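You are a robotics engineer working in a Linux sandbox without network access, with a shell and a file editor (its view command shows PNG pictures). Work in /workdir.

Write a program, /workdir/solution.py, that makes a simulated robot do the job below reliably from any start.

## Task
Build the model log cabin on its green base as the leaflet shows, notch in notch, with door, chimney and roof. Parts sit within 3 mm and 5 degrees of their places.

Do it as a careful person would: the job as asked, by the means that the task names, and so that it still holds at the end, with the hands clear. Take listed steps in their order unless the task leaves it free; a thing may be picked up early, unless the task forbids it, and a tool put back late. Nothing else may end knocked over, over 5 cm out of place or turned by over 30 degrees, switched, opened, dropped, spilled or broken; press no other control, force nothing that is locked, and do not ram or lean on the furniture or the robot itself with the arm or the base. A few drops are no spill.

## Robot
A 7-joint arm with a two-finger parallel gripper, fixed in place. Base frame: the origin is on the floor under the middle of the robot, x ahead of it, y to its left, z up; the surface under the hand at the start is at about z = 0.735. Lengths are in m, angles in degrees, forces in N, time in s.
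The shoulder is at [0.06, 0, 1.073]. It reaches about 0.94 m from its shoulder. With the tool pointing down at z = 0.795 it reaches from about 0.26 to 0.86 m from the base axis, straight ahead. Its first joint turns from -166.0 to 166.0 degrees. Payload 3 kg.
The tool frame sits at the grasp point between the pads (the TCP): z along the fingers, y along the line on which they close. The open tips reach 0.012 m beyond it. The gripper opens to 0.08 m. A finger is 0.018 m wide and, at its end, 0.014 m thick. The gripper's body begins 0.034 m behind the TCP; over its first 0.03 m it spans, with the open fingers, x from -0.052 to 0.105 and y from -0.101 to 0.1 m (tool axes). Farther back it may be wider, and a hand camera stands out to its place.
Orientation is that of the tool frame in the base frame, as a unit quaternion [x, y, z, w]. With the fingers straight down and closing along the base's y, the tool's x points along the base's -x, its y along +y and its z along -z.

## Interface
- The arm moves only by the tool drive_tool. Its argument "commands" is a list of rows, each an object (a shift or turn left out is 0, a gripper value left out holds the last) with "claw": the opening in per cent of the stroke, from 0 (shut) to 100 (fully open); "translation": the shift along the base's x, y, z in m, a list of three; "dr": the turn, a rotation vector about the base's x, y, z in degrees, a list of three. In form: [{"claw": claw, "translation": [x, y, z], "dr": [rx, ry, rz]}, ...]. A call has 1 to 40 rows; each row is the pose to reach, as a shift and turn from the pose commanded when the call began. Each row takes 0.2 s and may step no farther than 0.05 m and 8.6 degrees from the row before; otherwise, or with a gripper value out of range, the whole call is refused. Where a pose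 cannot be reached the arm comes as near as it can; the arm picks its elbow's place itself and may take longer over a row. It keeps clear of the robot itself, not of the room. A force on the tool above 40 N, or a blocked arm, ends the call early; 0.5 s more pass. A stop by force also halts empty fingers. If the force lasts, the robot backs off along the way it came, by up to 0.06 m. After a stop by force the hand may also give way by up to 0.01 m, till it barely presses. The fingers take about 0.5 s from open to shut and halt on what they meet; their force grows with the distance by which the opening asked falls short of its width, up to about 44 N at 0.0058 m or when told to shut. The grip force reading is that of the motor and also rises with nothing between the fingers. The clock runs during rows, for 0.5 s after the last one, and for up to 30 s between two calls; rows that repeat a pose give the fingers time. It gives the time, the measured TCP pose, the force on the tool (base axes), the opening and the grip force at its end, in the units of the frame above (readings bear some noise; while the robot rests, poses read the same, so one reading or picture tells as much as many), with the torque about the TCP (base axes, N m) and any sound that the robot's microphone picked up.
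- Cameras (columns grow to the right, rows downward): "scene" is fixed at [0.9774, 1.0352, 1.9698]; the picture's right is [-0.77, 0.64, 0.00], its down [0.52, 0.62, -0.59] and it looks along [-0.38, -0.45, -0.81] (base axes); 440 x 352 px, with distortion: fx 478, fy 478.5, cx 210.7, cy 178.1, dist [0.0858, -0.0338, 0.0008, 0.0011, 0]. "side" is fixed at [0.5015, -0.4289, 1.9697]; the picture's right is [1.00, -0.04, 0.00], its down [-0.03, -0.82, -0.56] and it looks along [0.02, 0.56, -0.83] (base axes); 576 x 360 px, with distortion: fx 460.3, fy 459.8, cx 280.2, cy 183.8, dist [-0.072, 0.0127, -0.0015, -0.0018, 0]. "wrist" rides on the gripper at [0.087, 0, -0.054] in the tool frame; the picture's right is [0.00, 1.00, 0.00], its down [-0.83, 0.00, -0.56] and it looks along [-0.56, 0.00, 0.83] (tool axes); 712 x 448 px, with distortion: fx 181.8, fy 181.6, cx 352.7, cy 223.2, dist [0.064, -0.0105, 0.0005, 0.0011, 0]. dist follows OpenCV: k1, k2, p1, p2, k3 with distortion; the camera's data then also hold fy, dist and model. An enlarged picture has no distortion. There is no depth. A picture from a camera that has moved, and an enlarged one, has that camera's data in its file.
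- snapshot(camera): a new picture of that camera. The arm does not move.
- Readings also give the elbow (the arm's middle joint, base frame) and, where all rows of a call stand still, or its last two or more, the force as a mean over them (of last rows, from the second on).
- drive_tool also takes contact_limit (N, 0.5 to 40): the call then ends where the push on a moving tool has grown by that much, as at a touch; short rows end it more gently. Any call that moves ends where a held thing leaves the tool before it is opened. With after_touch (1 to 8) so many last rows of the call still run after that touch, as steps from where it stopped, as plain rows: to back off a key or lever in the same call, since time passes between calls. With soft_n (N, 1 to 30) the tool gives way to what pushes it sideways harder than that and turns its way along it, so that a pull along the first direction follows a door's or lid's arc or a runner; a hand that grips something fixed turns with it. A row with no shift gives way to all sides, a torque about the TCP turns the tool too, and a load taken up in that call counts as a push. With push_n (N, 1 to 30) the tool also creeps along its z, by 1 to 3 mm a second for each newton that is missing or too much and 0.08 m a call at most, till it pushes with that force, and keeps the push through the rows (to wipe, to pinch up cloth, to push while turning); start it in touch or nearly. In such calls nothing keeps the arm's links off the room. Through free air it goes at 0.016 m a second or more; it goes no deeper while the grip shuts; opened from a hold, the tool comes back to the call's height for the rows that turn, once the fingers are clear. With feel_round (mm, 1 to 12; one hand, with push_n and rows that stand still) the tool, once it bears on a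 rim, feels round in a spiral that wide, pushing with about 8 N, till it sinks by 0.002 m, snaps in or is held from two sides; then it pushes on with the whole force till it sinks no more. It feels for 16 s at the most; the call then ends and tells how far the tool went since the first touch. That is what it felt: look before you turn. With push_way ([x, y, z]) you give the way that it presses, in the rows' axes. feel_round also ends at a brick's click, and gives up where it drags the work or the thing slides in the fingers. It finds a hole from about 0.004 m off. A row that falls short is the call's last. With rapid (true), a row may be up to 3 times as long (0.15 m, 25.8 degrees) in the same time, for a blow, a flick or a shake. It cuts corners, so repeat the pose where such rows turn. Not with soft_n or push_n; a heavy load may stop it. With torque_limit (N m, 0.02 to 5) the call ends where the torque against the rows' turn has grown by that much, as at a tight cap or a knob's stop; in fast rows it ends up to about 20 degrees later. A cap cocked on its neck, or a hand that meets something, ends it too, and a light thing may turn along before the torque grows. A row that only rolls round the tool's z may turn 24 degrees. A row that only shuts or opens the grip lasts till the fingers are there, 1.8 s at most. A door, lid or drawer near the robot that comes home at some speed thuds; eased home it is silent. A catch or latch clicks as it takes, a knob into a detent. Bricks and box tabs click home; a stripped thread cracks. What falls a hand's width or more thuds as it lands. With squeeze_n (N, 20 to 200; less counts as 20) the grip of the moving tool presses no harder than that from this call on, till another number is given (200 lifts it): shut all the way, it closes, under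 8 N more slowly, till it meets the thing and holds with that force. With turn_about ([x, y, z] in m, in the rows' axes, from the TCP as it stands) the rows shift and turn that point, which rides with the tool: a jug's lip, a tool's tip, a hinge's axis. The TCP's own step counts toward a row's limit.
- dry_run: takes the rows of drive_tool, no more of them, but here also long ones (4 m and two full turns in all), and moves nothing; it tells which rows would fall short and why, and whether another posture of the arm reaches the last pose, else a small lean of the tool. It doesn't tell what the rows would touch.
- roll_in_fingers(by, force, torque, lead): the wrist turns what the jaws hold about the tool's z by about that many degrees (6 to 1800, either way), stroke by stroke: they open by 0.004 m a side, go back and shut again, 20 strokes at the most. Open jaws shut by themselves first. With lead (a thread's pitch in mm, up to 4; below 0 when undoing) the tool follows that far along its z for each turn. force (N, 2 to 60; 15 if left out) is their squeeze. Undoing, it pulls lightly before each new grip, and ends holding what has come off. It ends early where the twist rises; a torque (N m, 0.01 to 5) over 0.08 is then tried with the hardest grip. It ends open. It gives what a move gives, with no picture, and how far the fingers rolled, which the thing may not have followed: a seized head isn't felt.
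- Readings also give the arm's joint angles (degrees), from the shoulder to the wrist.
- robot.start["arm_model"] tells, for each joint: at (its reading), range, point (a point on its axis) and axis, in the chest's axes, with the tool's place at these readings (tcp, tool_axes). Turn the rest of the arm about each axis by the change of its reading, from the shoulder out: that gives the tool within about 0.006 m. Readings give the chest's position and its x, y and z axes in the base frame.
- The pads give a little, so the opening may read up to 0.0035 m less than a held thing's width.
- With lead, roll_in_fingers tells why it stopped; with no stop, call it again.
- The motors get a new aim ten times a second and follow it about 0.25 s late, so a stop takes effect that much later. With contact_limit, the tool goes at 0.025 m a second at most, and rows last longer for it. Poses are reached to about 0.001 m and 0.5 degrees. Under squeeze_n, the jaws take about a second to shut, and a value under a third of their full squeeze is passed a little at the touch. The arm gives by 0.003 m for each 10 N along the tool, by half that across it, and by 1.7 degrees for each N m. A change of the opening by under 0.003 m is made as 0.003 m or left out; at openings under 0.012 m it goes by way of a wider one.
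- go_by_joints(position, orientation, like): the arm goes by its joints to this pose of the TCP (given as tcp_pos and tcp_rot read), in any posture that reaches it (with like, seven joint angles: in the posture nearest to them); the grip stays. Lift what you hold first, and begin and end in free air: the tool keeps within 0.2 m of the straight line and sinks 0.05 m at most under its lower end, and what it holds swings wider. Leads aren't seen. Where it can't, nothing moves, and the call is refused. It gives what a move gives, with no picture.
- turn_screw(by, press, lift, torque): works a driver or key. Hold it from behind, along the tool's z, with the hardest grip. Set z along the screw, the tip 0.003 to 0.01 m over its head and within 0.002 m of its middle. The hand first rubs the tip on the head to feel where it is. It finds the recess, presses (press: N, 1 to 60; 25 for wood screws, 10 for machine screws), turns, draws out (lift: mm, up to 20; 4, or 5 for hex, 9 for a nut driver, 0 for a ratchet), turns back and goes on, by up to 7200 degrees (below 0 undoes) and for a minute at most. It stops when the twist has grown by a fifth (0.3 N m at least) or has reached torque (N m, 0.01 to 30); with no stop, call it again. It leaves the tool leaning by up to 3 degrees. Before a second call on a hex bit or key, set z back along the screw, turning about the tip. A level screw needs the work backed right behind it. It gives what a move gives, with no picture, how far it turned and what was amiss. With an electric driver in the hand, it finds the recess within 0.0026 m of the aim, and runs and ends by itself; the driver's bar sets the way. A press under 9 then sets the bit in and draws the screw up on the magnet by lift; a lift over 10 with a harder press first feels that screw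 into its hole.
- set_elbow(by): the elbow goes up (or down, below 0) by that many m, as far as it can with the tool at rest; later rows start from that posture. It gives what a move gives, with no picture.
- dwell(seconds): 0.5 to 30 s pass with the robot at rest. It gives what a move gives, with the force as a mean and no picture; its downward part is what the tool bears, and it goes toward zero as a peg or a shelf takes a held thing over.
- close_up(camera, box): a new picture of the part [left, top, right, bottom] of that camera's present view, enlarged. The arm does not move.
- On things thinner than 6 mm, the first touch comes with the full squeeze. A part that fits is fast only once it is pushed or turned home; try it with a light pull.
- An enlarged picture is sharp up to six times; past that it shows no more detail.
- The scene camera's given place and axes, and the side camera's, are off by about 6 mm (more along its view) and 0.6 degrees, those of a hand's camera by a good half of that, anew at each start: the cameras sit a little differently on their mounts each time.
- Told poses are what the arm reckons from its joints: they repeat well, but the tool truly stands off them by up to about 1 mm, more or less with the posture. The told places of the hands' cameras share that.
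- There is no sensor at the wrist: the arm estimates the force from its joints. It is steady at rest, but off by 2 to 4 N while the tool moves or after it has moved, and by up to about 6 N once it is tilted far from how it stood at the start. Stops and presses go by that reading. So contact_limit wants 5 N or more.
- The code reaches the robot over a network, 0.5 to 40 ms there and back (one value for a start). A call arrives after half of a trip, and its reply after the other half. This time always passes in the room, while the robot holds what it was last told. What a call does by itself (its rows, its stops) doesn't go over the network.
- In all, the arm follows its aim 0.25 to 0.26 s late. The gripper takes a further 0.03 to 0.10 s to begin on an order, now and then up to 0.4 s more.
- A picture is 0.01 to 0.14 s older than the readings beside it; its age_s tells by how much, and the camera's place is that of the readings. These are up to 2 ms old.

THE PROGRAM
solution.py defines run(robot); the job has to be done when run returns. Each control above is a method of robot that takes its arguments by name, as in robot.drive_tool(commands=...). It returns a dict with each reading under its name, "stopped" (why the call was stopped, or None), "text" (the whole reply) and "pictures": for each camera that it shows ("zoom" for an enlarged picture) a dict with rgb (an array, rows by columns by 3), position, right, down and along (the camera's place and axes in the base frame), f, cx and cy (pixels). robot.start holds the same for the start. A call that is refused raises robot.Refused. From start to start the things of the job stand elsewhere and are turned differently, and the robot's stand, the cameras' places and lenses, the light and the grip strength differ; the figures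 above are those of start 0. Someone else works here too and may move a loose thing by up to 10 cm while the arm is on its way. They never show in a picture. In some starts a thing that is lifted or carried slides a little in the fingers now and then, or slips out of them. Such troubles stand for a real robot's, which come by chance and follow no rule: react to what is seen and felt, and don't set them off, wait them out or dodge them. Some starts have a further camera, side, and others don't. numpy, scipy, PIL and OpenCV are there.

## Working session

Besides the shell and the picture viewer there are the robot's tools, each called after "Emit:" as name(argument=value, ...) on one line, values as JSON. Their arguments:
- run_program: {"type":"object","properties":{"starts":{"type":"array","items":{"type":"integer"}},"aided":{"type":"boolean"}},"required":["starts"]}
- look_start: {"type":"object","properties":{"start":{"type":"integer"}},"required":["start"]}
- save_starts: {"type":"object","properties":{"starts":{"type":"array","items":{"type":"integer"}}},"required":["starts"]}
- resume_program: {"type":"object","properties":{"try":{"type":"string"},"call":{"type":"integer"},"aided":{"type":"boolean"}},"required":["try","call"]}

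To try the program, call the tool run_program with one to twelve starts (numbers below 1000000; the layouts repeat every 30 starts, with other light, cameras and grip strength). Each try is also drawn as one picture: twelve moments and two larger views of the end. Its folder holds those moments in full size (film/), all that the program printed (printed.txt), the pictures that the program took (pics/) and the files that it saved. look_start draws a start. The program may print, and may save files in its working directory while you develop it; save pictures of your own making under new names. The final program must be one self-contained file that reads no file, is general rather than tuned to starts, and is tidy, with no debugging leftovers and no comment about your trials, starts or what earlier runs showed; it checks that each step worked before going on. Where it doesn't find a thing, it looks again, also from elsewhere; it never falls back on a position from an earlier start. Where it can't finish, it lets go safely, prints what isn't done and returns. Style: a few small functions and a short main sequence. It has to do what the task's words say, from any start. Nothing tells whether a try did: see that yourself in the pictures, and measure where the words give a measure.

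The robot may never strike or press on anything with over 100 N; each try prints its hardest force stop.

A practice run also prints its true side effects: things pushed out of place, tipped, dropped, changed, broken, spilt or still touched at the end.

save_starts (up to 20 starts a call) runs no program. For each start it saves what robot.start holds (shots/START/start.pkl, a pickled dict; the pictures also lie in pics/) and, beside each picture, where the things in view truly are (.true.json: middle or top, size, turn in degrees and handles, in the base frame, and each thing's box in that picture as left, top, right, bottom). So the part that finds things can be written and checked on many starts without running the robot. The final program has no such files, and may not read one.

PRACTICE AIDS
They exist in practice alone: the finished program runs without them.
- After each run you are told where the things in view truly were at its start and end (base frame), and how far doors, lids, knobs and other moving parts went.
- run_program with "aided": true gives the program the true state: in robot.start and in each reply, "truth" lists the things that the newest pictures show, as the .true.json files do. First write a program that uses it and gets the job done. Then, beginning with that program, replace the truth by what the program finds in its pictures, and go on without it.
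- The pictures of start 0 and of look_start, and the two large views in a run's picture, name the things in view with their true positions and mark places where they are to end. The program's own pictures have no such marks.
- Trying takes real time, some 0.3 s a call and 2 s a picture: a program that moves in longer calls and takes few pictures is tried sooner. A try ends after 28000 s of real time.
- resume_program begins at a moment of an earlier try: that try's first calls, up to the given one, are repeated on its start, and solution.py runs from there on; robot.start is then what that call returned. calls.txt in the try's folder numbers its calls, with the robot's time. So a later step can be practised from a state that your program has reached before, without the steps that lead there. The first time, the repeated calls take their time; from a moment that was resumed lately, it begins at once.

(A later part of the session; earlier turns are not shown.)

Emit:
run_program(starts=[121,122,123,124,127,130,134,137,140,145,148,149], aided=true)

```text
start 121: the program ran to its end; ended at 1266 s after 691 calls; force stops 0; side effects: none; picture: runs/048_start121/film.png
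truly, at the start (base frame, m): model cabin base middle [0.541, 0.348, 0.759], turned -45.0 degrees; long toy log middle [0.323, 0.246, 0.747], turned 138.0 degrees; long toy log middle [0.285, 0.434, 0.756], turned -45.0 degrees; short toy log middle [0.589, 0.059, 0.756], turned -45.0 degrees; short toy log middle [0.624, 0.094, 0.756], turned -45.0 degrees; long toy log middle [0.32, 0.469, 0.756], turned -45.0 degrees; long toy log middle [0.356, 0.504, 0.756], turned -45.0 degrees; short toy log middle [0.66, 0.13, 0.756], turned -45.0 degrees; short toy log middle [0.695, 0.165, 0.756], turned -45.0 degrees; long toy log middle [0.391, 0.54, 0.756], turned -45.0 degrees; long toy log middle [0.426, 0.575, 0.756], turned -45.0 degrees; toy gable middle [0.73, 0.2, 0.775], turned -45.0 degrees; toy roof panel middle [0.087, 0.647, 0.747], turned -147.0 degrees; toy gable middle [0.766, 0.236, 0.775], turned -45.0 degrees; toy roof panel middle [0.795, -0.04, 0.752], turned -172.0 degrees; toy ridge pole middle [0.426, 0.236, 0.752], turned -45.0 degrees
truly, at the end (base frame, m): model cabin base middle [0.54, 0.348, 0.759], turned -45.0 degrees; long toy log middle [0.499, 0.326, 0.799], turned 135.0 degrees; long toy log middle [0.499, 0.326, 0.774], turned -45.0 degrees; short toy log middle [0.574, 0.315, 0.811], turned -135.0 degrees; short toy log middle [0.573, 0.315, 0.786], turned -135.0 degrees; long toy log middle [0.563, 0.389, 0.774], turned -45.0 degrees; long toy log middle [0.563, 0.39, 0.799], turned -45.0 degrees; short toy log middle [0.489, 0.401, 0.786], turned -135.0 degrees; short toy log middle [0.489, 0.4, 0.811], turned -135.0 degrees; long toy log middle [0.563, 0.39, 0.823], turned -46.0 degrees; long toy log middle [0.499, 0.326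, 0.823], turned 134.0 degrees; toy gable middle [0.573, 0.315, 0.855], turned 45.0 degrees; toy roof panel middle [0.565, 0.391, 0.872], turned 135.0 degrees; toy gable middle [0.489, 0.4, 0.855], turned 45.0 degrees; toy roof panel middle [0.498, 0.324, 0.872], turned -45.0 degrees; toy ridge pole middle [0.531, 0.358, 0.883], turned -45.0 degrees
Trying again: the long log slipped out of the fingers
Trying again: the long log slipped out of the fingers
TOPPLED 12 -1
Trying again: the gable is not where it was

start 122: the program ran to its end; ended at 4232 s after 1843 calls; force stops 0; side effects: none; picture: runs/048_start122/film.png
truly, at the start (base frame, m): model cabin base middle [0.429, 0.462, 0.759], turned -46.0 degrees; long toy log middle [0.139, 0.519, 0.756], turned -46.0 degrees; long toy log middle [0.175, 0.553, 0.756], turned -46.0 degrees; short toy log middle [0.472, 0.173, 0.756], turned -46.0 degrees; short toy log middle [0.508, 0.207, 0.756], turned -46.0 degrees; long toy log middle [0.211, 0.588, 0.756], turned -46.0 degrees; long toy log middle [0.247, 0.623, 0.756], turned -46.0 degrees; short toy log middle [0.566, 0.211, 0.756], turned 135.0 degrees; short toy log middle [0.58, 0.277, 0.756], turned -46.0 degrees; long toy log middle [0.269, 0.682, 0.756], turned -42.0 degrees; long toy log middle [0.24, 0.798, 0.756], turned 138.0 degrees; toy gable middle [0.616, 0.311, 0.775], turned -46.0 degrees; toy roof panel middle [-0.005, 0.678, 0.752], turned 15.0 degrees; toy gable middle [0.652, 0.346, 0.775], turned -46.0 degrees; toy roof panel middle [0.601, 0.046, 0.752], turned -58.0 degrees; toy ridge pole middle [0.322, 0.334, 0.752], turned 133.0 degrees
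truly, at the end (base frame, m): model cabin base middle [0.429, 0.462, 0.759], turned -46.0 degrees; long toy log middle [0.452, 0.504, 0.823], turned -46.0 degrees; long toy log middle [0.387, 0.441, 0.823], turned 134.0 degrees; short toy log middle [0.461, 0.429, 0.811], turned -136.0 degrees; short toy log middle [0.378, 0.516, 0.786], turned -136.0 degrees; long toy log middle [0.387, 0.441, 0.799], turned 134.0 degrees; long toy log middle [0.387, 0.441, 0.774], turned 134.0 degrees; short toy log middle [0.462, 0.429, 0.786], turned 44.0 degrees; short toy log middle [0.378, 0.516, 0.811], turned -136.0 degrees; long toy log middle [0.452, 0.504, 0.799], turned -47.0 degrees; long toy log middle [0.452, 0.504, 0.774], turned 134.0 degrees; toy gable middle [0.675, 0.216, 0.776], turned -16.0 degrees; toy roof panel middle [-0.005, 0.678, 0.752], turned 15.0 degrees; toy gable middle [0.461, 0.43, 0.855], turned 43.0 degrees; toy roof panel middle [0.601, 0.046, 0.752], turned -58.0 degrees; toy ridge pole middle [0.218, 0.634, 0.752], turned 134.0 degrees
Trying again: the long log slipped out of the fingers
TOPPLED 4 1
Trying again: the long log does not show in the fingers
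Trying again: a gable has moved
Trying again: the gable slipped out of the fingers
Trying again: the gable does not show in the fingers
Trying again: the gable is not where it was
Trying again: the gable is not where it was
Trying again: the gable is not where it was
Trying again: the gable is not where it was
Trying again: the gable is not where it was
Trying again: the gable is not where it was
Trying again: the gable is not where it was
Trying again: the gable is not where it was
Trying again: the gable is not where it was
Trying again: the gable is not where it was
Trying again: the gable is not where it was
Trying again: the gable is not where it was
Trying again: the gable is not where it was
Trying again: the gable is not where it was
Trying again: the gable is not where it was
Trying again: the gable is not where it was
Not done: the gable could not be seated, so the steps from there on are left

start 123: the program ran to its end; ended at 989 s after 542 calls; force stops 0; side effects: none; picture: runs/048_start123/film.png
truly, at the start (base frame, m): model cabin base middle [0.528, 0.063, 0.759], turned -90.0 degrees; long toy log middle [0.358, 0.305, 0.756], turned -90.0 degrees; long toy log middle [0.408, 0.305, 0.756], turned -90.0 degrees; short toy log middle [0.358, -0.175, 0.756], turned -90.0 degrees; short toy log middle [0.408, -0.175, 0.756], turned -90.0 degrees; long toy log middle [0.458, 0.305, 0.756], turned -90.0 degrees; long toy log middle [0.508, 0.305, 0.756], turned -90.0 degrees; short toy log middle [0.458, -0.175, 0.756], turned -90.0 degrees; short toy log middle [0.508, -0.175, 0.756], turned -90.0 degrees; long toy log middle [0.558, 0.305, 0.756], turned -90.0 degrees; long toy log middle [0.608, 0.305, 0.756],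 turned -90.0 degrees; toy gable middle [0.558, -0.175, 0.775], turned -90.0 degrees; toy roof panel middle [0.374, 0.512, 0.752], turned 83.0 degrees; toy gable middle [0.608, -0.175, 0.775], turned -90.0 degrees; toy roof panel middle [0.426, -0.379, 0.753], turned 25.0 degrees; toy ridge pole middle [0.345, 0.097, 0.752], turned -139.0 degrees
truly, at the end (base frame, m): model cabin base middle [0.526, 0.063, 0.759], turned -90.0 degrees; long toy log middle [0.571, 0.077, 0.799], turned -90.0 degrees; long toy log middle [0.482, 0.077, 0.774], turned -90.0 degrees; short toy log middle [0.526, 0.017, 0.811], turned 180.0 degrees; short toy log middle [0.527, 0.017, 0.786], turned 180.0 degrees; long toy log middle [0.571, 0.076, 0.774], turned -90.0 degrees; long toy log middle [0.482, 0.077, 0.799], turned -90.0 degrees; short toy log middle [0.527, 0.136, 0.786], turned 180.0 degrees; short toy log middle [0.527, 0.137, 0.811], turned -180.0 degrees; long toy log middle [0.571, 0.076, 0.823], turned -90.0 degrees; long toy log middle [0.481, 0.077, 0.823], turned -90.0 degrees; toy gable middle [0.527, 0.137, 0.855], turned 0.0 degrees; toy roof panel middle [0.574, 0.076, 0.872], turned 90.0 degrees; toy gable middle [0.527, 0.017, 0.855], turned 0.0 degrees; toy roof panel middle [0.479, 0.077, 0.872], turned 90.0 degrees; toy ridge pole middle [0.527, 0.077, 0.883], turned -90.0 degrees
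Trying again: stopped in row 2: the force on the tool changed by as much as was asked; the commanded pose now lies on the row's line, as far along as the tool got
TOPPLED 8 1
Trying again: the gable is not where it was

start 124: the program ran to its end; ended at 1725 s after 766 calls; force stops 0; side effects: none; picture: runs/048_start124/film.png
truly, at the start (base frame, m): model cabin base middle [0.541, 0.418, 0.759], turned -45.0 degrees; long toy log middle [0.25, 0.469, 0.756], turned -45.0 degrees; long toy log middle [0.285, 0.504, 0.756], turned -45.0 degrees; short toy log middle [0.589, 0.129, 0.756], turned -45.0 degrees; short toy log middle [0.624, 0.165, 0.756], turned -45.0 degrees; long toy log middle [0.32, 0.54, 0.756], turned -45.0 degrees; long toy log middle [0.356, 0.575, 0.756], turned -45.0 degrees; short toy log middle [0.66, 0.2, 0.756], turned -45.0 degrees; short toy log middle [0.695, 0.235, 0.756], turned -45.0 degrees; long toy log middle [0.391, 0.61, 0.756], turned -45.0 degrees; long toy log middle [0.411, 0.749, 0.751], turned 165.0 degrees; toy gable middle [0.73, 0.271, 0.775], turned -45.0 degrees; toy roof panel middle [0.118, 0.674, 0.752], turned 110.0 degrees; toy gable middle [0.766, 0.306, 0.775], turned -45.0 degrees; toy roof panel middle [0.806, 0.077, 0.752], turned -50.0 degrees; toy ridge pole middle [0.366, 0.26, 0.743], turned -40.0 degrees
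truly, at the end (base frame, m): model cabin base middle [0.541, 0.418, 0.759], turned -45.0 degrees; long toy log middle [0.563, 0.46, 0.799], turned -45.0 degrees; long toy log middle [0.499, 0.396, 0.774], turned -45.0 degrees; short toy log middle [0.574, 0.385, 0.811], turned -135.0 degrees; short toy log middle [0.488, 0.471, 0.787], turned -135.0 degrees; long toy log middle [0.563, 0.46, 0.774], turned -44.0 degrees; long toy log middle [0.499, 0.396, 0.799], turned -45.0 degrees; short toy log middle [0.574, 0.385, 0.787], turned -135.0 degrees; short toy log middle [0.488, 0.469, 0.811], turned -135.0 degrees; long toy log middle [0.563, 0.46, 0.823], turned -45.0 degrees; long toy log middle [0.5, 0.395, 0.823], turned 135.0 degrees; toy gable middle [0.755, 0.295, 0.763], turned -45.0 degrees; toy roof panel middle [0.118, 0.674, 0.752], turned 110.0 degrees; toy gable middle [0.791, 0.331, 0.76], turned -45.0 degrees; toy roof panel middle [0.315, 0.575, 0.756], turned -136.0 degrees; toy ridge pole middle [0.366, 0.26, 0.743], turned -40.0 degrees
TOPPLED 8 1
Trying again: the gable is not where it was
Trying again: no gable can be gripped
Trying again: no gable can be gripped
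Trying again: no gable can be gripped
Trying again: no gable can be gripped
Trying again: no gable can be gripped
Trying again: no gable can be gripped
Not done: the gable could not be seated, so the steps from there on are left

start 127: the program ran to its end; ended at 4576 s after 1539 calls; force stops 0; side effects: none; picture: runs/048_start127/film.png
truly, at the start (base frame, m): model cabin base middle [0.367, 0.447, 0.759], turned -45.0 degrees; long toy log middle [-0.038, 0.775, 0.747], turned 53.0 degrees; long toy log middle [0.111, 0.533, 0.756], turned -45.0 degrees; short toy log middle [0.416, 0.159, 0.756], turned -45.0 degrees; short toy log middle [0.451, 0.194, 0.756], turned -45.0 degrees; long toy log middle [0.146, 0.568, 0.756], turned -45.0 degrees; long toy log middle [0.182, 0.604, 0.756], turned -45.0 degrees; short toy log middle [0.486, 0.229, 0.756], turned -45.0 degrees; short toy log middle [0.522, 0.265, 0.756], turned -45.0 degrees; long toy log middle [0.217, 0.639, 0.756], turned -45.0 degrees; long toy log middle [0.261, 0.772, 0.752], turned 3.0 degrees; toy gable middle [0.557, 0.3, 0.775], turned -45.0 degrees; toy roof panel middle [0.022, 0.659, 0.756], turned 45.0 degrees; toy gable middle [0.592, 0.336, 0.775], turned -45.0 degrees; toy roof panel middle [0.544, 0.066, 0.756], turned -117.0 degrees; toy ridge pole middle [0.253, 0.335, 0.752], turned -45.0 degrees
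truly, at the end (base frame, m): model cabin base middle [0.367, 0.447, 0.759], turned -45.0 degrees; long toy log middle [0.326, 0.425, 0.774], turned -45.0 degrees; long toy log middle [0.39, 0.489, 0.799], turned -45.0 degrees; short toy log middle [0.4, 0.415, 0.811], turned -135.0 degrees; short toy log middle [0.4, 0.414, 0.787], turned -135.0 degrees; long toy log middle [0.389, 0.489, 0.774], turned -45.0 degrees; long toy log middle [0.326, 0.426, 0.799], turned -45.0 degrees; short toy log middle [0.315, 0.5, 0.787], turned -135.0 degrees; short toy log middle [0.572, 0.231, 0.756], turned -42.0 degrees; long toy log middle [0.217, 0.639, 0.756], turned -45.0 degrees; long toy log middle [0.261, 0.772, 0.752], turned 3.0 degrees; toy gable middle [0.539, 0.282, 0.768], turned -42.0 degrees; toy roof panel middle [0.022, 0.659, 0.756], turned 45.0 degrees; toy gable middle [0.57, 0.313, 0.764], turned -45.0 degrees; toy roof panel middle [0.544, 0.066, 0.756], turned -117.0 degrees; toy ridge pole middle [0.138, 0.556, 0.752], turned -45.0 degrees
Trying again: a short log has moved
TOPPLED 4 -1
Trying again: the short log is not where it was
Trying again: no short log is in sight
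Trying again: the gable is not where it was
Trying again: no short log is in sight
Trying again: the short log is not where it was
Trying again: the short log is not where it was
Trying again: the short log is not where it was
Trying again: the gable is not where it was
Trying again: the short log is not where it was
Trying again: the short log is not where it was
Trying again: the short log is not where it was
Trying again: no short log is in sight
Trying again: the short log is not where it was
Trying again: the short log is not where it was
Not done: the short log could not be seated, so the steps from there on are left

start 130: the program ran to its end; ended at 5174 s after 1847 calls; force stops 0; side effects: none; picture: runs/048_start130/film.png
truly, at the start (base frame, m): model cabin base middle [0.47, 0.418, 0.759], turned -45.0 degrees; long toy log middle [0.142, 0.444, 0.747], turned -42.0 degrees; long toy log middle [0.214, 0.504, 0.756], turned -45.0 degrees; short toy log middle [0.518, 0.129, 0.756], turned -45.0 degrees; short toy log middle [0.554, 0.165, 0.756], turned -45.0 degrees; long toy log middle [0.25, 0.54, 0.756], turned -45.0 degrees; long toy log middle [0.285, 0.575, 0.756], turned -45.0 degrees; short toy log middle [0.589, 0.2, 0.756], turned -45.0 degrees; short toy log middle [0.624, 0.235, 0.756], turned -45.0 degrees; long toy log middle [0.32, 0.61, 0.756], turned -45.0 degrees; long toy log middle [0.287, 0.814, 0.747], turned 149.0 degrees; toy gable middle [0.686, 0.246, 0.775], turned 129.0 degrees; toy roof panel middle [0.125, 0.704, 0.752], turned -19.0 degrees; toy gable middle [0.695, 0.306, 0.775], turned -45.0 degrees; toy roof panel middle [0.711, 0.024, 0.752], turned -25.0 degrees; toy ridge pole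 middle [0.303, 0.323, 0.752], turned -22.0 degrees
truly, at the end (base frame, m): model cabin base middle [0.47, 0.418, 0.759], turned -45.0 degrees; long toy log middle [0.142, 0.444, 0.747], turned -42.0 degrees; long toy log middle [0.428, 0.396, 0.774], turned -45.0 degrees; short toy log middle [0.503, 0.386, 0.811], turned 45.0 degrees; short toy log middle [0.503, 0.385, 0.787], turned 45.0 degrees; long toy log middle [0.492, 0.459, 0.774], turned -45.0 degrees; long toy log middle [0.492, 0.459, 0.799], turned -45.0 degrees; short toy log middle [0.418, 0.47, 0.787], turned -135.0 degrees; short toy log middle [0.628, 0.24, 0.756], turned -52.0 degrees; long toy log middle [0.429, 0.395, 0.799], turned -45.0 degrees; long toy log middle [0.287, 0.814, 0.747], turned 149.0 degrees; toy gable middle [0.663, 0.228, 0.766], turned 130.0 degrees; toy roof panel middle [0.125, 0.704, 0.752], turned -19.0 degrees; toy gable middle [0.672, 0.284, 0.765], turned -45.0 degrees; toy roof panel middle [0.711, 0.024, 0.752], turned -25.0 degrees; toy ridge pole middle [0.249, 0.579, 0.752], turned -135.0 degrees
Trying again: the short log does not show in the fingers
Trying again: the short log does not show in the fingers
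TOPPLED 4 -1
Trying again: the short log slipped out of the fingers
Trying again: the short log is not where it was
Trying again: the short log is not where it was
Trying again: the short log is not where it was
Trying again: the short log is not where it was
Trying again: the chimney is not where it was
Trying again: the short log is not where it was
Trying again: the short log is not where it was
Trying again: the short log is not where it was
Trying again: the short log is not where it was
Trying again: the short log is not where it was
Trying again: the short log is not where it was
Trying again: the short log is not where it was
Trying again: the short log is not where it was
Trying again: the short log is not where it was
Trying again: the short log is not where it was
Trying again: the short log is not where it was
Trying again: the short log is not where it was
Not done: the short log could not be seated, so the steps from there on are left

start 134: the program ran to its end; ended at 1059 s after 592 calls; force stops 0; side effects: none; picture: runs/048_start134/film.png
truly, at the start (base frame, m): model cabin base middle [0.541, 0.348, 0.759], turned -45.0 degrees; long toy log middle [0.206, 0.547, 0.756], turned 55.0 degrees; long toy log middle [0.285, 0.434, 0.756], turned -45.0 degrees; short toy log middle [0.578, 0.033, 0.756], turned 133.0 degrees; short toy log middle [0.624, 0.094, 0.756], turned -45.0 degrees; long toy log middle [0.32, 0.469, 0.756], turned -45.0 degrees; long toy log middle [0.356, 0.504, 0.756], turned -45.0 degrees; short toy log middle [0.661, 0.146, 0.756], turned -46.0 degrees; short toy log middle [0.695, 0.165, 0.756], turned -45.0 degrees; long toy log middle [0.391, 0.54, 0.756], turned -45.0 degrees; long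 toy log middle [0.352, 0.779, 0.747], turned 135.0 degrees; toy gable middle [0.73, 0.2, 0.775], turned -45.0 degrees; toy roof panel middle [0.133, 0.67, 0.748], turned -173.0 degrees; toy gable middle [0.766, 0.236, 0.775], turned -45.0 degrees; toy roof panel middle [0.753, -0.045, 0.752], turned 98.0 degrees; toy ridge pole middle [0.409, 0.221, 0.752], turned -58.0 degrees
truly, at the end (base frame, m): model cabin base middle [0.541, 0.348, 0.759], turned -45.0 degrees; long toy log middle [0.5, 0.326, 0.774], turned 135.0 degrees; long toy log middle [0.563, 0.39, 0.799], turned -45.0 degrees; short toy log middle [0.573, 0.315, 0.786], turned 45.0 degrees; short toy log middle [0.489, 0.4, 0.786], turned -135.0 degrees; long toy log middle [0.563, 0.389, 0.774], turned -45.0 degrees; long toy log middle [0.499, 0.326, 0.799], turned -45.0 degrees; short toy log middle [0.573, 0.315, 0.811], turned 45.0 degrees; short toy log middle [0.488, 0.4, 0.811], turned -135.0 degrees; long toy log middle [0.563, 0.389, 0.823], turned -45.0 degrees; long toy log middle [0.499, 0.326, 0.823], turned -45.0 degrees; toy gable middle [0.573, 0.316, 0.855], turned -135.0 degrees; toy roof panel middle [0.133, 0.67, 0.748], turned -173.0 degrees; toy gable middle [0.806, 0.277, 0.745], turned -46.0 degrees; toy roof panel middle [0.753, -0.045, 0.752], turned 98.0 degrees; toy ridge pole middle [0.268, 0.544, 0.752], turned -135.0 degrees
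TOPPLED 4 1
Trying again: a gable has moved
Trying again: no gable can be gripped
Trying again: no gable can be gripped
Trying again: no gable can be gripped
Trying again: no gable can be gripped
Trying again: no gable can be gripped
Trying again: no gable can be gripped
Trying again: no gable can be gripped
Trying again: no gable can be gripped
Trying again: no gable can be gripped
Trying again: no gable can be gripped
Trying again: no gable can be gripped
Trying again: no gable can be gripped
Trying again: no gable can be gripped
Trying again: no gable can be gripped
Not done: the gable could not be seated, so the steps from there on are left

start 137: the program ran to its end; ended at 970 s after 567 calls; force stops 0; side effects: none; picture: runs/048_start137/film.png
truly, at the start (base frame, m): model cabin base middle [0.528, 0.013, 0.759], turned -90.0 degrees; long toy log middle [0.358, 0.255, 0.756], turned -90.0 degrees; long toy log middle [0.408, 0.255, 0.756], turned -90.0 degrees; short toy log middle [0.358, -0.225, 0.756], turned -90.0 degrees; short toy log middle [0.408, -0.225, 0.756], turned -90.0 degrees; long toy log middle [0.458, 0.255, 0.756], turned -90.0 degrees; long toy log middle [0.508, 0.255, 0.756], turned -90.0 degrees; short toy log middle [0.458, -0.225, 0.756], turned -90.0 degrees; short toy log middle [0.507, -0.207, 0.756], turned 99.0 degrees; long toy log middle [0.558, 0.255, 0.756], turned -90.0 degrees; long toy log middle [0.608, 0.255, 0.756], turned -90.0 degrees; toy gable middle [0.558, -0.225, 0.775], turned -90.0 degrees; toy roof panel middle [0.394, 0.465, 0.753], turned -1.0 degrees; toy gable middle [0.608, -0.225, 0.775], turned -90.0 degrees; toy roof panel middle [0.435, -0.377, 0.756], turned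 0.0 degrees; toy ridge pole middle [0.368, 0.015, 0.752], turned -90.0 degrees
truly, at the end (base frame, m): model cabin base middle [0.528, 0.013, 0.759], turned -90.0 degrees; long toy log middle [0.574, 0.027, 0.799], turned -90.0 degrees; long toy log middle [0.483, 0.027, 0.774], turned -90.0 degrees; short toy log middle [0.529, -0.033, 0.811], turned 180.0 degrees; short toy log middle [0.528, -0.033, 0.786], turned -180.0 degrees; long toy log middle [0.573, 0.027, 0.774], turned -90.0 degrees; long toy log middle [0.483, 0.027, 0.799], turned -90.0 degrees; short toy log middle [0.528, 0.087, 0.786], turned -180.0 degrees; short toy log middle [0.528, 0.087, 0.811], turned 0.0 degrees; long toy log middle [0.574, 0.027, 0.823], turned -90.0 degrees; long toy log middle [0.484, 0.027, 0.823], turned -90.0 degrees; toy gable middle [0.529, -0.033, 0.855], turned 0.0 degrees; toy roof panel middle [0.481, 0.027, 0.872], turned -90.0 degrees; toy gable middle [0.528, 0.088, 0.855], turned 0.0 degrees; toy roof panel middle [0.576, 0.026, 0.872], turned 90.0 degrees; toy ridge pole middle [0.529, 0.027, 0.883], turned -90.0 degrees
TOPPLED 4 1
Trying again: a gable has moved
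Trying again: the long log slipped out of the fingers

start 140: the program ran to its end; ended at 1102 s after 628 calls; force stops 0; side effects: none; picture: runs/048_start140/film.png
truly, at the start (base frame, m): model cabin base middle [0.541, 0.418, 0.759], turned -45.0 degrees; long toy log middle [0.176, 0.466, 0.747], turned 127.0 degrees; long toy log middle [0.285, 0.504, 0.756], turned -45.0 degrees; short toy log middle [0.589, 0.129, 0.756], turned -45.0 degrees; short toy log middle [0.624, 0.165, 0.756], turned -45.0 degrees; long toy log middle [0.32, 0.54, 0.756], turned -45.0 degrees; long toy log middle [0.356, 0.575, 0.756], turned -45.0 degrees; short toy log middle [0.66, 0.2, 0.756], turned -45.0 degrees; short toy log middle [0.695, 0.235, 0.756], turned -45.0 degrees; long toy log middle [0.391, 0.61, 0.756], turned -45.0 degrees; long toy log middle [0.426, 0.646, 0.756], turned -45.0 degrees; toy gable middle [0.73, 0.271, 0.775], turned -45.0 degrees; toy roof panel middle [0.104, 0.655, 0.752], turned 139.0 degrees; toy gable middle [0.766, 0.306, 0.775], turned -45.0 degrees; toy roof panel middle [0.761, 0.02, 0.752], turned -16.0 degrees; toy ridge pole middle [0.39, 0.332, 0.752], turned -49.0 degrees
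truly, at the end (base frame, m): model cabin base middle [0.541, 0.418, 0.759], turned -45.0 degrees; long toy log middle [0.499, 0.396, 0.799], turned 135.0 degrees; long toy log middle [0.499, 0.396, 0.774], turned -45.0 degrees; short toy log middle [0.573, 0.386, 0.811], turned -135.0 degrees; short toy log middle [0.574, 0.385, 0.786], turned -135.0 degrees; long toy log middle [0.562, 0.46, 0.774], turned -45.0 degrees; long toy log middle [0.563, 0.46, 0.799], turned -45.0 degrees; short toy log middle [0.489, 0.471, 0.786], turned -135.0 degrees; short toy log middle [0.489, 0.472, 0.811], turned -135.0 degrees; long toy log middle [0.563, 0.46, 0.823], turned -45.0 degrees; long toy log middle [0.499, 0.397, 0.823], turned -46.0 degrees; toy gable middle [0.574, 0.385, 0.855], turned -136.0 degrees; toy roof panel middle [0.565, 0.462, 0.872], turned 135.0 degrees; toy gable middle [0.49, 0.471, 0.855], turned -136.0 degrees; toy roof panel middle [0.498, 0.395, 0.872], turned 135.0 degrees; toy ridge pole middle [0.531, 0.428, 0.883], turned -45.0 degrees
Trying again: the long log slipped out of the fingers
TOPPLED 12 -1
Trying again: the gable is not where it was
Trying again: the roof panel slipped out of the fingers

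start 145: the program ran to its end; ended at 3708 s after 1559 calls; force stops 1, the hardest at 82 N; side effects: none; picture: runs/048_start145/film.png
truly, at the start (base frame, m): model cabin base middle [0.364, 0.454, 0.759], turned -45.0 degrees; long toy log middle [0.171, 0.328, 0.747], turned -36.0 degrees; long toy log middle [0.108, 0.54, 0.756], turned -45.0 degrees; short toy log middle [0.459, 0.105, 0.756], turned 145.0 degrees; short toy log middle [0.448, 0.2, 0.756], turned -45.0 degrees; long toy log middle [0.144, 0.575, 0.756], turned -45.0 degrees; long toy log middle [0.179, 0.61, 0.756], turned -45.0 degrees; short toy log middle [0.483, 0.235, 0.756], turned -45.0 degrees; short toy log middle [0.518, 0.271, 0.756], turned -45.0 degrees; long toy log middle [0.214, 0.646, 0.756], turned -45.0 degrees; long toy log middle [0.276, 0.771, 0.752], turned -141.0 degrees; toy gable middle [0.554, 0.306, 0.775], turned -45.0 degrees; toy roof panel middle [-0.016, 0.731, 0.752], turned -161.0 degrees; toy gable middle [0.589, 0.342, 0.775], turned -45.0 degrees; toy roof panel middle [0.599, 0.093, 0.752], turned -29.0 degrees; toy ridge pole middle [0.25, 0.342, 0.752], turned -45.0 degrees
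truly, at the end (base frame, m): model cabin base middle [0.364, 0.454, 0.759], turned -45.0 degrees; long toy log middle [0.322, 0.431, 0.799], turned -45.0 degrees; long toy log middle [0.323, 0.431, 0.774], turned -46.0 degrees; short toy log middle [0.397, 0.421, 0.811], turned 45.0 degrees; short toy log middle [0.312, 0.506, 0.786], turned -135.0 degrees; long toy log middle [0.386, 0.495, 0.774], turned -46.0 degrees; long toy log middle [0.386, 0.495, 0.799], turned -45.0 degrees; short toy log middle [0.396, 0.421, 0.786], turned -135.0 degrees; short toy log middle [0.311, 0.506, 0.811], turned -135.0 degrees; long toy log middle [0.386, 0.494, 0.823], turned -45.0 degrees; long toy log middle [0.322, 0.432, 0.823], turned -45.0 degrees; toy gable middle [0.395, 0.42, 0.855], turned 44.0 degrees; toy roof panel middle [0.321, 0.429, 0.872], turned 134.0 degrees; toy gable middle [0.313, 0.506, 0.855], turned 45.0 degrees; toy roof panel middle [0.387, 0.496, 0.872], turned 134.0 degrees; toy ridge pole middle [0.354, 0.463, 0.883], turned -45.0 degrees
TOPPLED 4 -1
Trying again: the short log is not where it was
Trying again: the gable is not where it was
Trying again: the gable is not where it was
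Trying again: no short log is in sight
Trying again: the short log is not where it was
Trying again: stopped in row 1: the force on the tool changed by as much as was asked; the commanded pose now lies on the row's line, as far along as the tool got
Trying again: the short log is not where it was
Trying again: stopped in row 2: the force on the tool changed by as much as was asked; the commanded pose now lies on the row's line, as far along as the tool got
Trying again: stopped in row 2: the force on the tool changed by as much as was asked; the commanded pose now lies on the row's line, as far along as the tool got
Trying again: stopped in row 2: the force on the tool changed by as much as was asked; the commanded pose now lies on the row's line, as far along as the tool got
Trying again: the short log is not where it was
Trying again: stopped in row 2: the force on the tool changed by as much as was asked; the commanded pose now lies on the row's line, as far along as the tool got
Trying again: the gable slipped out of the fingers
Trying again: the gable slipped out of the fingers
Trying again: the gable slipped out of the fingers

start 148: the program ran to its end; ended at 1065 s after 578 calls; force stops 0; side effects: none; picture: runs/048_start148/film.png
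truly, at the start (base frame, m): model cabin base middle [0.434, 0.383, 0.759], turned -45.0 degrees; long toy log middle [0.143, 0.433, 0.756], turned -45.0 degrees; long toy log middle [0.179, 0.469, 0.756], turned -45.0 degrees; short toy log middle [0.483, 0.094, 0.756], turned -45.0 degrees; short toy log middle [0.518, 0.13, 0.756], turned -45.0 degrees; long toy log middle [0.214, 0.504, 0.756], turned -45.0 degrees; long toy log middle [0.25, 0.54, 0.756], turned -45.0 degrees; short toy log middle [0.554, 0.165, 0.756], turned -45.0 degrees; short toy log middle [0.589, 0.2, 0.756], turned -45.0 degrees; long toy log middle [0.285, 0.575, 0.756], turned -45.0 degrees; long toy log middle [0.296, 0.624, 0.756], turned -45.0 degrees; toy gable middle [0.624, 0.236, 0.775], turned -45.0 degrees; toy roof panel middle [0.028, 0.608, 0.752], turned -10.0 degrees; toy gable middle [0.66, 0.271, 0.775], turned -45.0 degrees; toy roof panel middle [0.698, 0.044, 0.753], turned 180.0 degrees; toy ridge pole middle [0.275, 0.201, 0.743], turned 134.0 degrees
truly, at the end (base frame, m): model cabin base middle [0.434, 0.383, 0.759], turned -45.0 degrees; long toy log middle [0.393, 0.36, 0.774], turned -45.0 degrees; long toy log middle [0.457, 0.424, 0.799], turned -45.0 degrees; short toy log middle [0.467, 0.35, 0.811], turned -135.0 degrees; short toy log middle [0.382, 0.435, 0.786], turned -135.0 degrees; long toy log middle [0.456, 0.424, 0.774], turned -45.0 degrees; long toy log middle [0.393, 0.36, 0.799], turned -45.0 degrees; short toy log middle [0.467, 0.35, 0.786], turned -135.0 degrees; short toy log middle [0.382, 0.435, 0.811], turned -135.0 degrees; long toy log middle [0.456, 0.425, 0.823], turned -45.0 degrees; long toy log middle [0.393, 0.361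, 0.823], turned -45.0 degrees; toy gable middle [0.467, 0.35, 0.855], turned 45.0 degrees; toy roof panel middle [0.458, 0.426, 0.872], turned -45.0 degrees; toy gable middle [0.382, 0.435, 0.855], turned 45.0 degrees; toy roof panel middle [0.391, 0.359, 0.872], turned -45.0 degrees; toy ridge pole middle [0.424, 0.392, 0.883], turned 135.0 degrees
TOPPLED 12 -1
Trying again: the gable is not where it was
Trying again: no gable can be gripped

start 149: the program ran to its end; ended at 978 s after 575 calls; force stops 0; side effects: none; picture: runs/048_start149/film.png
truly, at the start (base frame, m): model cabin base middle [0.528, -0.137, 0.759], turned -90.0 degrees; long toy log middle [0.294, 0.015, 0.747], turned 84.0 degrees; long toy log middle [0.408, 0.105, 0.756], turned -90.0 degrees; short toy log middle [0.358, -0.375, 0.756], turned -90.0 degrees; short toy log middle [0.408, -0.375, 0.756], turned -90.0 degrees; long toy log middle [0.458, 0.105, 0.756], turned -90.0 degrees; long toy log middle [0.508, 0.105, 0.756], turned -90.0 degrees; short toy log middle [0.458, -0.375, 0.756], turned -90.0 degrees; short toy log middle [0.508, -0.375, 0.756], turned -90.0 degrees; long toy log middle [0.558, 0.105, 0.756], turned -90.0 degrees; long toy log middle [0.663, 0.202, 0.747], turned -89.0 degrees; toy gable middle [0.558, -0.375, 0.775], turned -90.0 degrees; toy roof panel middle [0.462, 0.343, 0.748], turned 12.0 degrees; toy gable middle [0.601, -0.41, 0.775], turned 86.0 degrees; toy roof panel middle [0.375, -0.569, 0.753], turned 135.0 degrees; toy ridge pole middle [0.368, -0.135, 0.752], turned -90.0 degrees
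truly, at the end (base frame, m): model cabin base middle [0.528, -0.137, 0.759], turned -90.0 degrees; long toy log middle [0.484, -0.123, 0.823], turned 90.0 degrees; long toy log middle [0.483, -0.124, 0.774], turned -90.0 degrees; short toy log middle [0.528, -0.183, 0.811], turned 0.0 degrees; short toy log middle [0.529, -0.062, 0.786], turned 0.0 degrees; long toy log middle [0.573, -0.123, 0.774], turned -90.0 degrees; long toy log middle [0.574, -0.123, 0.799], turned -90.0 degrees; short toy log middle [0.528, -0.183, 0.786], turned 180.0 degrees; short toy log middle [0.529, -0.063, 0.811], turned -180.0 degrees; long toy log middle [0.483, -0.122, 0.799], turned -90.0 degrees; long toy log middle [0.573, -0.123, 0.823], turned -90.0 degrees; toy gable middle [0.528, -0.183, 0.855], turned -180.0 degrees; toy roof panel middle [0.481, -0.123, 0.872], turned 90.0 degrees; toy gable middle [0.528, -0.062, 0.855], turned 180.0 degrees; toy roof panel middle [0.575, -0.123, 0.872], turned -90.0 degrees; toy ridge pole middle [0.529, -0.122, 0.883], turned -90.0 degrees
TOPPLED 12 -1
Trying again: the gable is not where it was
Trying again: no gable can be gripped
Trying again: no gable can be gripped
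Trying again: no gable can be gripped
```

```bash
cd /workdir; grep -n "TOPP" runs/048_start127/log.txt; awk '/TOPP/{f=1} f' runs/048_start127/log.txt | sed 's/  */ /g; s/\[ /[/g' | grep -v "shows\| down \| base " | head -30 | cut -c1-110
```

```text
78:c174 TOPPLED 4 -1
c174 TOPPLED 4 -1
c180 sight long log 0.76 [-227.8 -120. -6.5 -0.8 0.2 -0. ] pic48
c181 take long log 0.28 [-227.8 -120. -2.5 179.2 0.2 -0. ] [-0. 0. 4. 180. 0. 0.] 
c186 load long log 0.74 [-227.3 -78.6 33.8 0.8 0.1 0.1] [-0.2 0.1 -0.4 1.6 -0.1 0.1] pic50
c190 load long log 0.75 [-0.2 45.4 61.5 -0.1 -0.1 -0.4] [0. -0.1 0. -0.3 -0. 0.1] pic51
c196 seated long log 0.72 [0.7 45.9 36.9 -0.8 0. -0.4] [0.7 0.4 -0.2 -0.8 0. -0.3] pic52
c200 sight ridge pole 0.78 [12.1 -159.9 -10.1 1.9 0.2 -0. ] pic53
c202 sight ridge pole 0.74 [12.3 -159.9 -9.9 -2.7 -0.1 -0.1] pic54
c202 take ridge pole 1.9 [12.2 -159.5 -1.9 177.3 -0.1 -0.1] [-0. 0. 8. 180. 0. 0.] 
c207 load ridge pole 0.74 [12.1 -124. 29.8 0.4 0.3 -0.2] [-0.3 0.2 -0.3 2.8 -0.3 -0.2] pic55
c211 load ridge pole 0.69 [-224.9 -78.1 15.4 -2. -0.3 -0.1] [0.1 -0.2 -0.1 -1.8 0.2 0.1] pic56
c217 seated ridge pole 0.67 [-225.5 -84.8 -10.4 50.2 0.4 0.2] [-0.3 -6.1 -0.3 50.2 0.4 0.2] pic57
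c220 sight long log 0.77 [-227.8 -20. -6.3 0.2 0.1 -0.1] pic58
c221 take long log 0.37 [-227.8 -20. -2.3 -179.8 0.1 -0.1] [-0. 0. 4. 180. 0. 0.] 
c226 load long log 0.73 [-227.3 -19.6 34.1 -0.3 0. -0. ] [-0.3 -0.3 0. -0.5 0. 0. ] pic60
c229 load long log 0.74 [-0.5 -44.9 62.2 -0.2 -0.3 -0.1] [0.2 0.5 0.1 -0.2 0. 0. ] pic61
c235 seated long log 0.77 [-0.3 -44.3 37. -1.2 0. -0.5] [-0.1 0.7 -0.3 -1.2 0. -0.3] pic62
c240 sight short log 0.73 [252.1 -170. -6.5 0.8 0.1 -0. ] pic63
c242 sight short log 0.72 [252.1 -170.1 -6.2 1.3 0.1 0. ] pic64
c243 take short log 0.31 [252.1 -170.2 -2.2 -178.7 0.1 0. ] [-0. 0. 4. 180. 0. 0.] 
c248 load short log 0.66 [212.6 -79.2 33.5 1.3 0.3 -0. ] [0.3 0.2 -0.3 -0.4 -0.3 -0.1] pic66
c252 load short log 0.68 [60.5 -0.5 74.4 -0.9 -0.2 -90.4] [0.3 -0. 0.2 -0.8 0.3 0.2] pic67
c258 seated short log 0.67 [60. 0.5 49.7 -1.2 -0.2 -90.3] [-0.1 -0.3 0.2 -1.2 -0.2 -0.1] pic68
c263 sight short log 0.5 [311. -8.4 -5.7 -29.7 0.5 3.2] pic69
c266 sight short log 0.27 [311. -7.1 -4.7 -30. 1.8 2.7] pic70
c266 Trying again: the short log is not where it was
c385 Trying again: no short log is in sight
c445 sight gable 0.13 [48.1 33.6 76.1 45.3 68. -52. ] pic129
c445 Trying again: the gable is not where it was
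c560 Trying again: no short log is in sight
```

```bash
cd /workdir && cat src/c_view.py; cat ov.py zs.py
```

```text
# ---------------------------------------------------------------- Seeing

def edge_tensor(lab):
    """For each pixel the squared colour gradient, as a vector of twice its angle."""
    gx, gy = (cv2.Scharr(lab, cv2.CV_32F, dx, 1 - dx) / 32 for dx in (1, 0))
    return np.dstack([(gx * gx - gy * gy).sum(2), 2 * (gx * gy).sum(2)])


def paint_fits(lab):
    return np.clip([suits(*np.moveaxis(lab, -1, 0)) for suits in PAINTS.values()], 0, 1)


def sample(image, pixels):
    pixels = pixels.astype(np.float32)
    return cv2.remap(image, pixels[..., 0], pixels[..., 1], cv2.INTER_CUBIC, borderMode=cv2.BORDER_REPLICATE)


def camera_pose(picture):
    T = np.eye(4)
    T[:3] = np.column_stack([picture[key] for key in ("right", "down", "along", "position")])
    return T


class View:
    """An enlarged (so undistorted) picture, with its camera's pose and the things that hide others in it."""

    def __init__(self, picture, mount=np.eye(4), screens=()):
        self.f, self.centre = picture["f"], np.array([picture["cx"], picture["cy"]])
        self.T, self.screens = camera_pose(picture) @ mount, list(screens)
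        self.lab = cv2.cvtColor(cv2.GaussianBlur(np.float32(picture["rgb"]) / 255, (0, 0), 0.9), cv2.COLOR_RGB2Lab)
        self.tensor = edge_tensor(self.lab)

    def project(self, points):
        """Pixels and depths of points."""
        local = (points - self.T[:3, 3]) @ self.T[:3, :3]
        depth = np.maximum(local[..., 2:], 1e-3)
        return self.centre + self.f * local[..., :2] / depth, depth[..., 0]

    def holds(self, points):
        pixels = self.project(points)[0]
        return np.all((pixels > 3) & (pixels < np.array(self.lab.shape[1::-1]) - 4), axis=-1)

    def grain(self, T):
        """The size of a pixel at a pose."""
        return self.project(T[:3, 3])[1] / self.f

    def visible(self, shape, T, others=()):
        """Indices of the shape's edge samples that this view would show if it stood at T."""
        index = shape.outline(apply(inv(T), self.T[:3, 3]))
        index = index[self.holds(apply(T, shape.point[index]))]
        for screen, at in [*self.screens, *others]:
            back = inv(at)
            index = index[~screen.hides(apply(back @ T, shape.point[index]), apply(back, self.T[:3, 3]))]
        return index

    def unexplained(self, things):
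        """An image that is 0 along the edges which these things show, and 1 elsewhere."""
        image = np.ones(self.lab.shape[:2], np.float32)
        for shape, T in things:
            index = self.visible(shape, T, things)
            dashes = shape.point[index, None] + 1.3 * MM * shape.tangent[index, None] * np.array([[-1], [1]])
            cv2.polylines(image, np.int32(self.project(apply(T, dashes))[0]), False, 0, int(3 * MM / self.grain(T)) + 1)
        return image

    def edges_near(self, points, tangents, reach):
        """Searches across model edges. Gives each one's direction of search in space, and the
        offsets (m) and strengths (0 to 1) of the picture's edges that run alike."""
        pixels, depth = self.project(points)
        along = unit(self.project(points + MM * tangents)[0] - pixels)
        normal = np.column_stack([-along[:, 1], along[:, 0]])
        count = int(min(reach * self.f / np.median(depth), 80)) + 4
        steps = np.arange(-count, count + 1)
        found = sample(self.tensor, pixels[:, None] + steps[:, None] * normal[:, None])
        nx, ny = normal.T[..., None]
        energy = found[..., 0] * (nx * nx - ny * ny) + found[..., 1] * 2 * nx * ny
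        profile = np.sqrt(np.maximum(3 * energy - 2 * norm(found, axis=2), 0))
        before, peak, after = profile[:, :-2], profile[:, 1:-1], profile[:, 2:]
        strength = np.where((peak > before) & (peak >= after), peak ** 2 / (peak ** 2 + 1.5 ** 2), 0)
        offset = steps[1:-1] + np.clip((after - before) / np.maximum(2 * (2 * peak - before - after), 1e-6), -1, 1)
        best = np.argsort(-strength, axis=1)[:, :6]
        slant = -np.sum(normal * (pixels - self.centre), axis=1) / self.f
        across = np.column_stack([normal, slant]) @ self.T[:3, :3].T
        size = norm(across, axis=1, keepdims=True)
        offset = np.take_along_axis(offset, best, 1) * depth[:, None] / self.f / size
        return across / size, offset, np.take_along_axis(strength, best, 1)

    def support(self, shape, T, index):
        """How well the picture bears out each of these edge samples, from 0 to 1."""
        blur = max(0.35 * MM, self.grain(T))
        _, offset, strength = self.edges_near(apply(T, shape.point[index]), shape.tangent[index] @ T[:3, :3].T, 3 * blur)
        return np.max(strength * np.exp(-0.5 * (offset / blur) ** 2), axis=1)


def levers(T, points, directions):
    """How far points go along their directions for a small step of the frame T."""
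    directions = directions @ T[:3, :3]
    return np.hstack([directions, np.cross(apply(inv(T), points), directions)])


def best_step(rows, blur, slack, so_far):
    """The step that lays edge samples on the picture edges near them. rows: (levers, offsets, strengths)
    for each view. slack: how freely each of the step's values may go beyond the steps so far."""
    jacobian, offset, strength = (np.vstack(column) for column in zip(*rows))
    hold, step = np.diag((2 * blur / np.array(slack)) ** 2), np.zeros(len(slack))
    for _ in range(8):
        miss = offset - (jacobian @ step)[:, None]
        weight = strength * np.exp(-0.5 * (miss / blur) ** 2)
        weight /= weight.sum(1, keepdims=True) + 0.15
        step += np.linalg.solve((jacobian.T * weight.sum(1)) @ jacobian + hold,
                                jacobian.T @ (weight * miss).sum(1) - hold @ (so_far + step))
    return step


def blurs(doubt, grain):
    """Ever finer tolerances, from the doubt about a pose down to a pixel."""
    return np.geomspace(doubt, grain, 2 + max(0, round(np.log2(doubt / grain))))


# How freely a fit may shift along and turn about the base's axes.
FREE = (0.02, 0.02, 0.02, 0.5, 0.5, 0.5)
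LYING = (0.02, 0.02, 0.0005, 0.1, 0.1, 0.5)
STEADY = (0.02, 0.02, 0.002, 1e-4, 1e-4, 0.1)
LEVEL = (0.05, 0.05, 1e-6, 1e-6, 1e-6, 0.5)


def fit(shape, T, views, doubt=4 * MM, others=(), slack=FREE):
    """Moves a shape from about T till its edges lie on those in the pictures."""
    total, pivot = np.zeros(6), pose(apply(T, shape.middle))
    shown = [(view, index) for view in views if len(index := view.visible(shape, T, others))]
    for blur in blurs(doubt, max(0.25 * MM, np.mean([view.grain(T) for view in views]))) if shown else ():
        rows = []
        for view, index in shown:
            points = apply(T, shape.point[index])
            across, *edges = view.edges_near(points, shape.tangent[index] @ T[:3, :3].T, 2.5 * blur)
            rows.append((levers(pivot, points, across), *edges))
        step = best_step(rows, blur, slack, total)
        T, total = pivot @ nudge(step) @ inv(pivot) @ T, total + step
    return T


def fit_roll(log, T, view, rolls):
    """Turns a log about its axis, by one of the rolls, till the creases in its notches lie on edges in the picture."""
    def merit(roll):
        index = view.visible(log, T @ pose(x=roll))
        index = index[abs(log.tangent[index, 0]) < 0.5]
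        if len(index) < 10:
            return 0
        found, crease = view.support(log, T @ pose(x=roll), index), abs(log.tangent[index, 1]) > 0.999
        return found[crease].sum() / (crease.sum() + 10) + found.mean() - min(abs(roll), 20) / 400
    return T @ pose(x=max(rolls, key=merit))


def balance(tangents):
    """Weights that let the few edges across a thing count about as much as the many along it."""
    weights = np.sum((tangents @ tangents.T) ** 8, axis=1) ** -0.7
    return weights / weights.sum()


def likeness(shape, T, views, others=()):
    """How well the pictures bear out the edges and paints of a shape at T, from 0 to 1."""
    total, count = 0.0, 20
    for view in views:
        index = view.visible(shape, T, others)
        if len(index) > 10:
            edges = balance(shape.tangent[index]) @ view.support(shape, T, index)
            inset = np.clip(view.grain(T) / MM, 0.4, 1) * (shape.inner - shape.point)[index]
            colours = paint_fits(sample(view.lab, view.project(apply(T, shape.point[index] + inset))[0][None])[0])
            total += len(index) * edges * colours[shape.paint[index], np.arange(len(index))].mean()
            count += len(index)
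    return total / count


def search(view, ground, half, wanted, known=()):
    """Slides the outlines of shapes over the picture, rectified to a patch of ground with these half sizes.
    wanted: (shape, its poses at the patch's origin, how many to find). The edges of known things don't count.
    Gives (score, shape, pose) for each find."""
    cell, unexplained = 2.5 * MM, view.unexplained(known)
    rim = int(max(norm(apply(T, shape.corners)[:, :2], axis=1).max() for shape, poses, _ in wanted for T in poses) / cell) + 2
    nx, ny = (int(h / cell) for h in half)
    xs, ys = (np.arange(-2 * (n + rim), 2 * (n + rim)) * cell / 2 - cell / 4 for n in (nx, ny))

    @functools.cache
    def level(height):
        points = apply(ground, np.dstack([*np.meshgrid(xs, ys), np.full((len(ys), len(xs)), height * MM)]))
        lab, counts = (sample(image, view.project(points)[0]) for image in (view.lab, unexplained))
        tensor = edge_tensor(lab) * (counts[..., None] > 0.5)
        tensor = cv2.GaussianBlur(tensor / (norm(tensor, axis=2, keepdims=True) + 3 ** 2), (0, 0), 1.5)
        inside = view.holds(points)
        return [cv2.resize(m * inside, None, fx=0.5, fy=0.5, interpolation=cv2.INTER_AREA)
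                for m in (tensor[..., 0], tensor[..., 1], *paint_fits(lab))]

    def window(point, channel):
        i, j = np.round(point[:2] / cell).astype(int) + rim
        return level(6 * round(point[2] / (6 * MM)))[channel][j:j + 2 * ny, i:i + 2 * nx]

    found = []
    for shape, poses, count in wanted:
        best, which = np.zeros((2, 2 * ny, 2 * nx), np.float32)
        for k, T in enumerate(poses):
            index, weights = plan_outline(shape, tuple(T[2, :3].round(3)))
            tangents = shape.tangent[index] @ T[:3, :3].T
            angles = 2 * np.arctan2(tangents[:, 1], tangents[:, 0])
            edges, colours = np.zeros((2, *best.shape), np.float32)
            for point, angle, weight in zip(apply(T, shape.point[index]), angles, weights):
                cv2.scaleAdd(window(point, 0), -weight * np.cos(angle), edges, edges)
                cv2.scaleAdd(window(point, 1), -weight * np.sin(angle), edges, edges)
            for point, paint in zip(apply(T, shape.inner[index[::3]]), shape.paint[index[::3]]):
                colours += window(point, 2 + paint)
            score = edges * (colours / len(index[::3])) ** 2
            which[score > best] = k
            np.maximum(best, score, out=best)
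        peaks = np.argwhere((best == cv2.dilate(best, np.ones((15, 15)))) & (best > 0.05))
        for j, i in sorted(peaks, key=lambda peak: -best[tuple(peak)])[:count]:
            found.append((best[j, i], shape, ground @ pose(((i - nx) * cell, (j - ny) * cell, 0)) @ poses[int(which[j, i])]))
    return found


@functools.cache
def plan_outline(shape, up):
    """Some sixty edge samples that show when a shape is seen from far above, and their weights."""
    index = shape.outline(10 * np.array(up) + 0.01)
    index = index[(abs(shape.tangent[index] @ up) < 0.7) & (shape.point[index] @ up < 0.135)]
    index = np.random.default_rng(0).permutation(index)[:90]
    flat = shape.tangent[index] - np.outer(shape.tangent[index] @ up, up)
    return index, balance(unit(flat))


def calibrate(base, views):
    """Finds how the hand camera truly sits on its mount, from views of the base with the hand turned
    different ways. Gives the correction and the base's pose. Both keep the error in the base's height."""
    total, mount = np.zeros(12), np.eye(4)
    for blur in [6 * MM, *blurs(6 * MM, 0.4 * MM)]:
        rows = []
        for view in views:
            index = view.visible(BASE, base)
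            points = apply(base, BASE.point[index])
            across, *edges = view.edges_near(points, BASE.tangent[index] @ base[:3, :3].T, 2.5 * blur)
            rows.append((np.hstack([levers(base, points, across), -levers(view.T, points, across)]), *edges))
        step = best_step(rows, blur, (0.05, 0.05, 1e-6, 1e-4, 1e-4, 0.5, 0.005, 0.005, 0.005, 0.02, 0.02, 0.02), total)
        base, mount, total = base @ nudge(step[:6]), mount @ nudge(step[6:]), total + step
        for view in views:
            view.T = view.T @ nudge(step[6:])
    return mount, base
# ov.py RUN picN... : overlay logged fits
exec(open('lib.py').read())
run=sys.argv[1]; s=int(run.split('start')[1]); L=pickle.load(open(f'runs/{run}/log.pkl','rb')); files=sorted(glob.glob(f'runs/{run}/pics/*zoom.png'),key=lambda p:(len(p),p))
if not glob.glob(f'runs/{run}/pics/000*') or len(files)>0 and int(os.path.basename(files[0])[:3])>20: files=files[int(os.environ.get('OFF',0)):]
ims=[]
for n in map(int,[a for a in sys.argv[2:] if a.isdigit()]):
    p=load(files[n]); v=View(p); v.rgb=p['rgb']; items=[]
    for tag,k,T,m,VT in L:
        if m==n: v.T=VT; items.append((globals()[k],T))
    im=draw(v,items if 'raw' not in sys.argv else [],1); cv2.putText(im,str(n),(5,20),0,.7,(255,255,255),2); ims.append(im)
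W=1500; k=1 if len(ims)==1 else 2 if len(ims)<5 else 3; w=W//k
ims=[cv2.resize(i,None,fx=min(w/i.shape[1],w*.8/i.shape[0]),fy=min(w/i.shape[1],w*.8/i.shape[0]),interpolation=cv2.INTER_AREA) for i in ims]
h=max(i.shape[0] for i in ims); out=np.zeros((h*-(-len(ims)//k),W,3),np.uint8)
for n,i in enumerate(ims): out[n//k*h:n//k*h+i.shape[0],n%k*w:n%k*w+i.shape[1]]=i
cv2.imwrite('tmp/ov.png',out)
# zs.py RUN n... : raw zoom pictures (n), or film frames (fN) -> tmp/f.png
import cv2,numpy as np,glob,sys
run=sys.argv[1]; f=sorted(glob.glob(f'runs/{run}/pics/*zoom.png'),key=lambda p:(len(p),p)); film=sorted(glob.glob(f'runs/{run}/film/*.png'))
ims=[]
for a in sys.argv[2:]:
    x=cv2.imread(film[int(a[1:])])[:,70:570] if a[0]=='f' else cv2.imread(f[int(a)])
    s=min(500/x.shape[1],340/x.shape[0]); x=cv2.resize(x,None,fx=s,fy=s,interpolation=cv2.INTER_AREA)
    x=np.pad(x,((0,340-x.shape[0]),(0,500-x.shape[1]),(0,0))); cv2.putText(x,a,(5,20),0,.7,(255,255,255),2); ims.append(x)
k=3 if len(ims)!=4 else 2
while len(ims)%k and len(ims)>k: ims.append(ims[0]*0)
cv2.imwrite('tmp/f.png',np.vstack([np.hstack(ims[i:i+k]) for i in range(0,len(ims),k)]))
```

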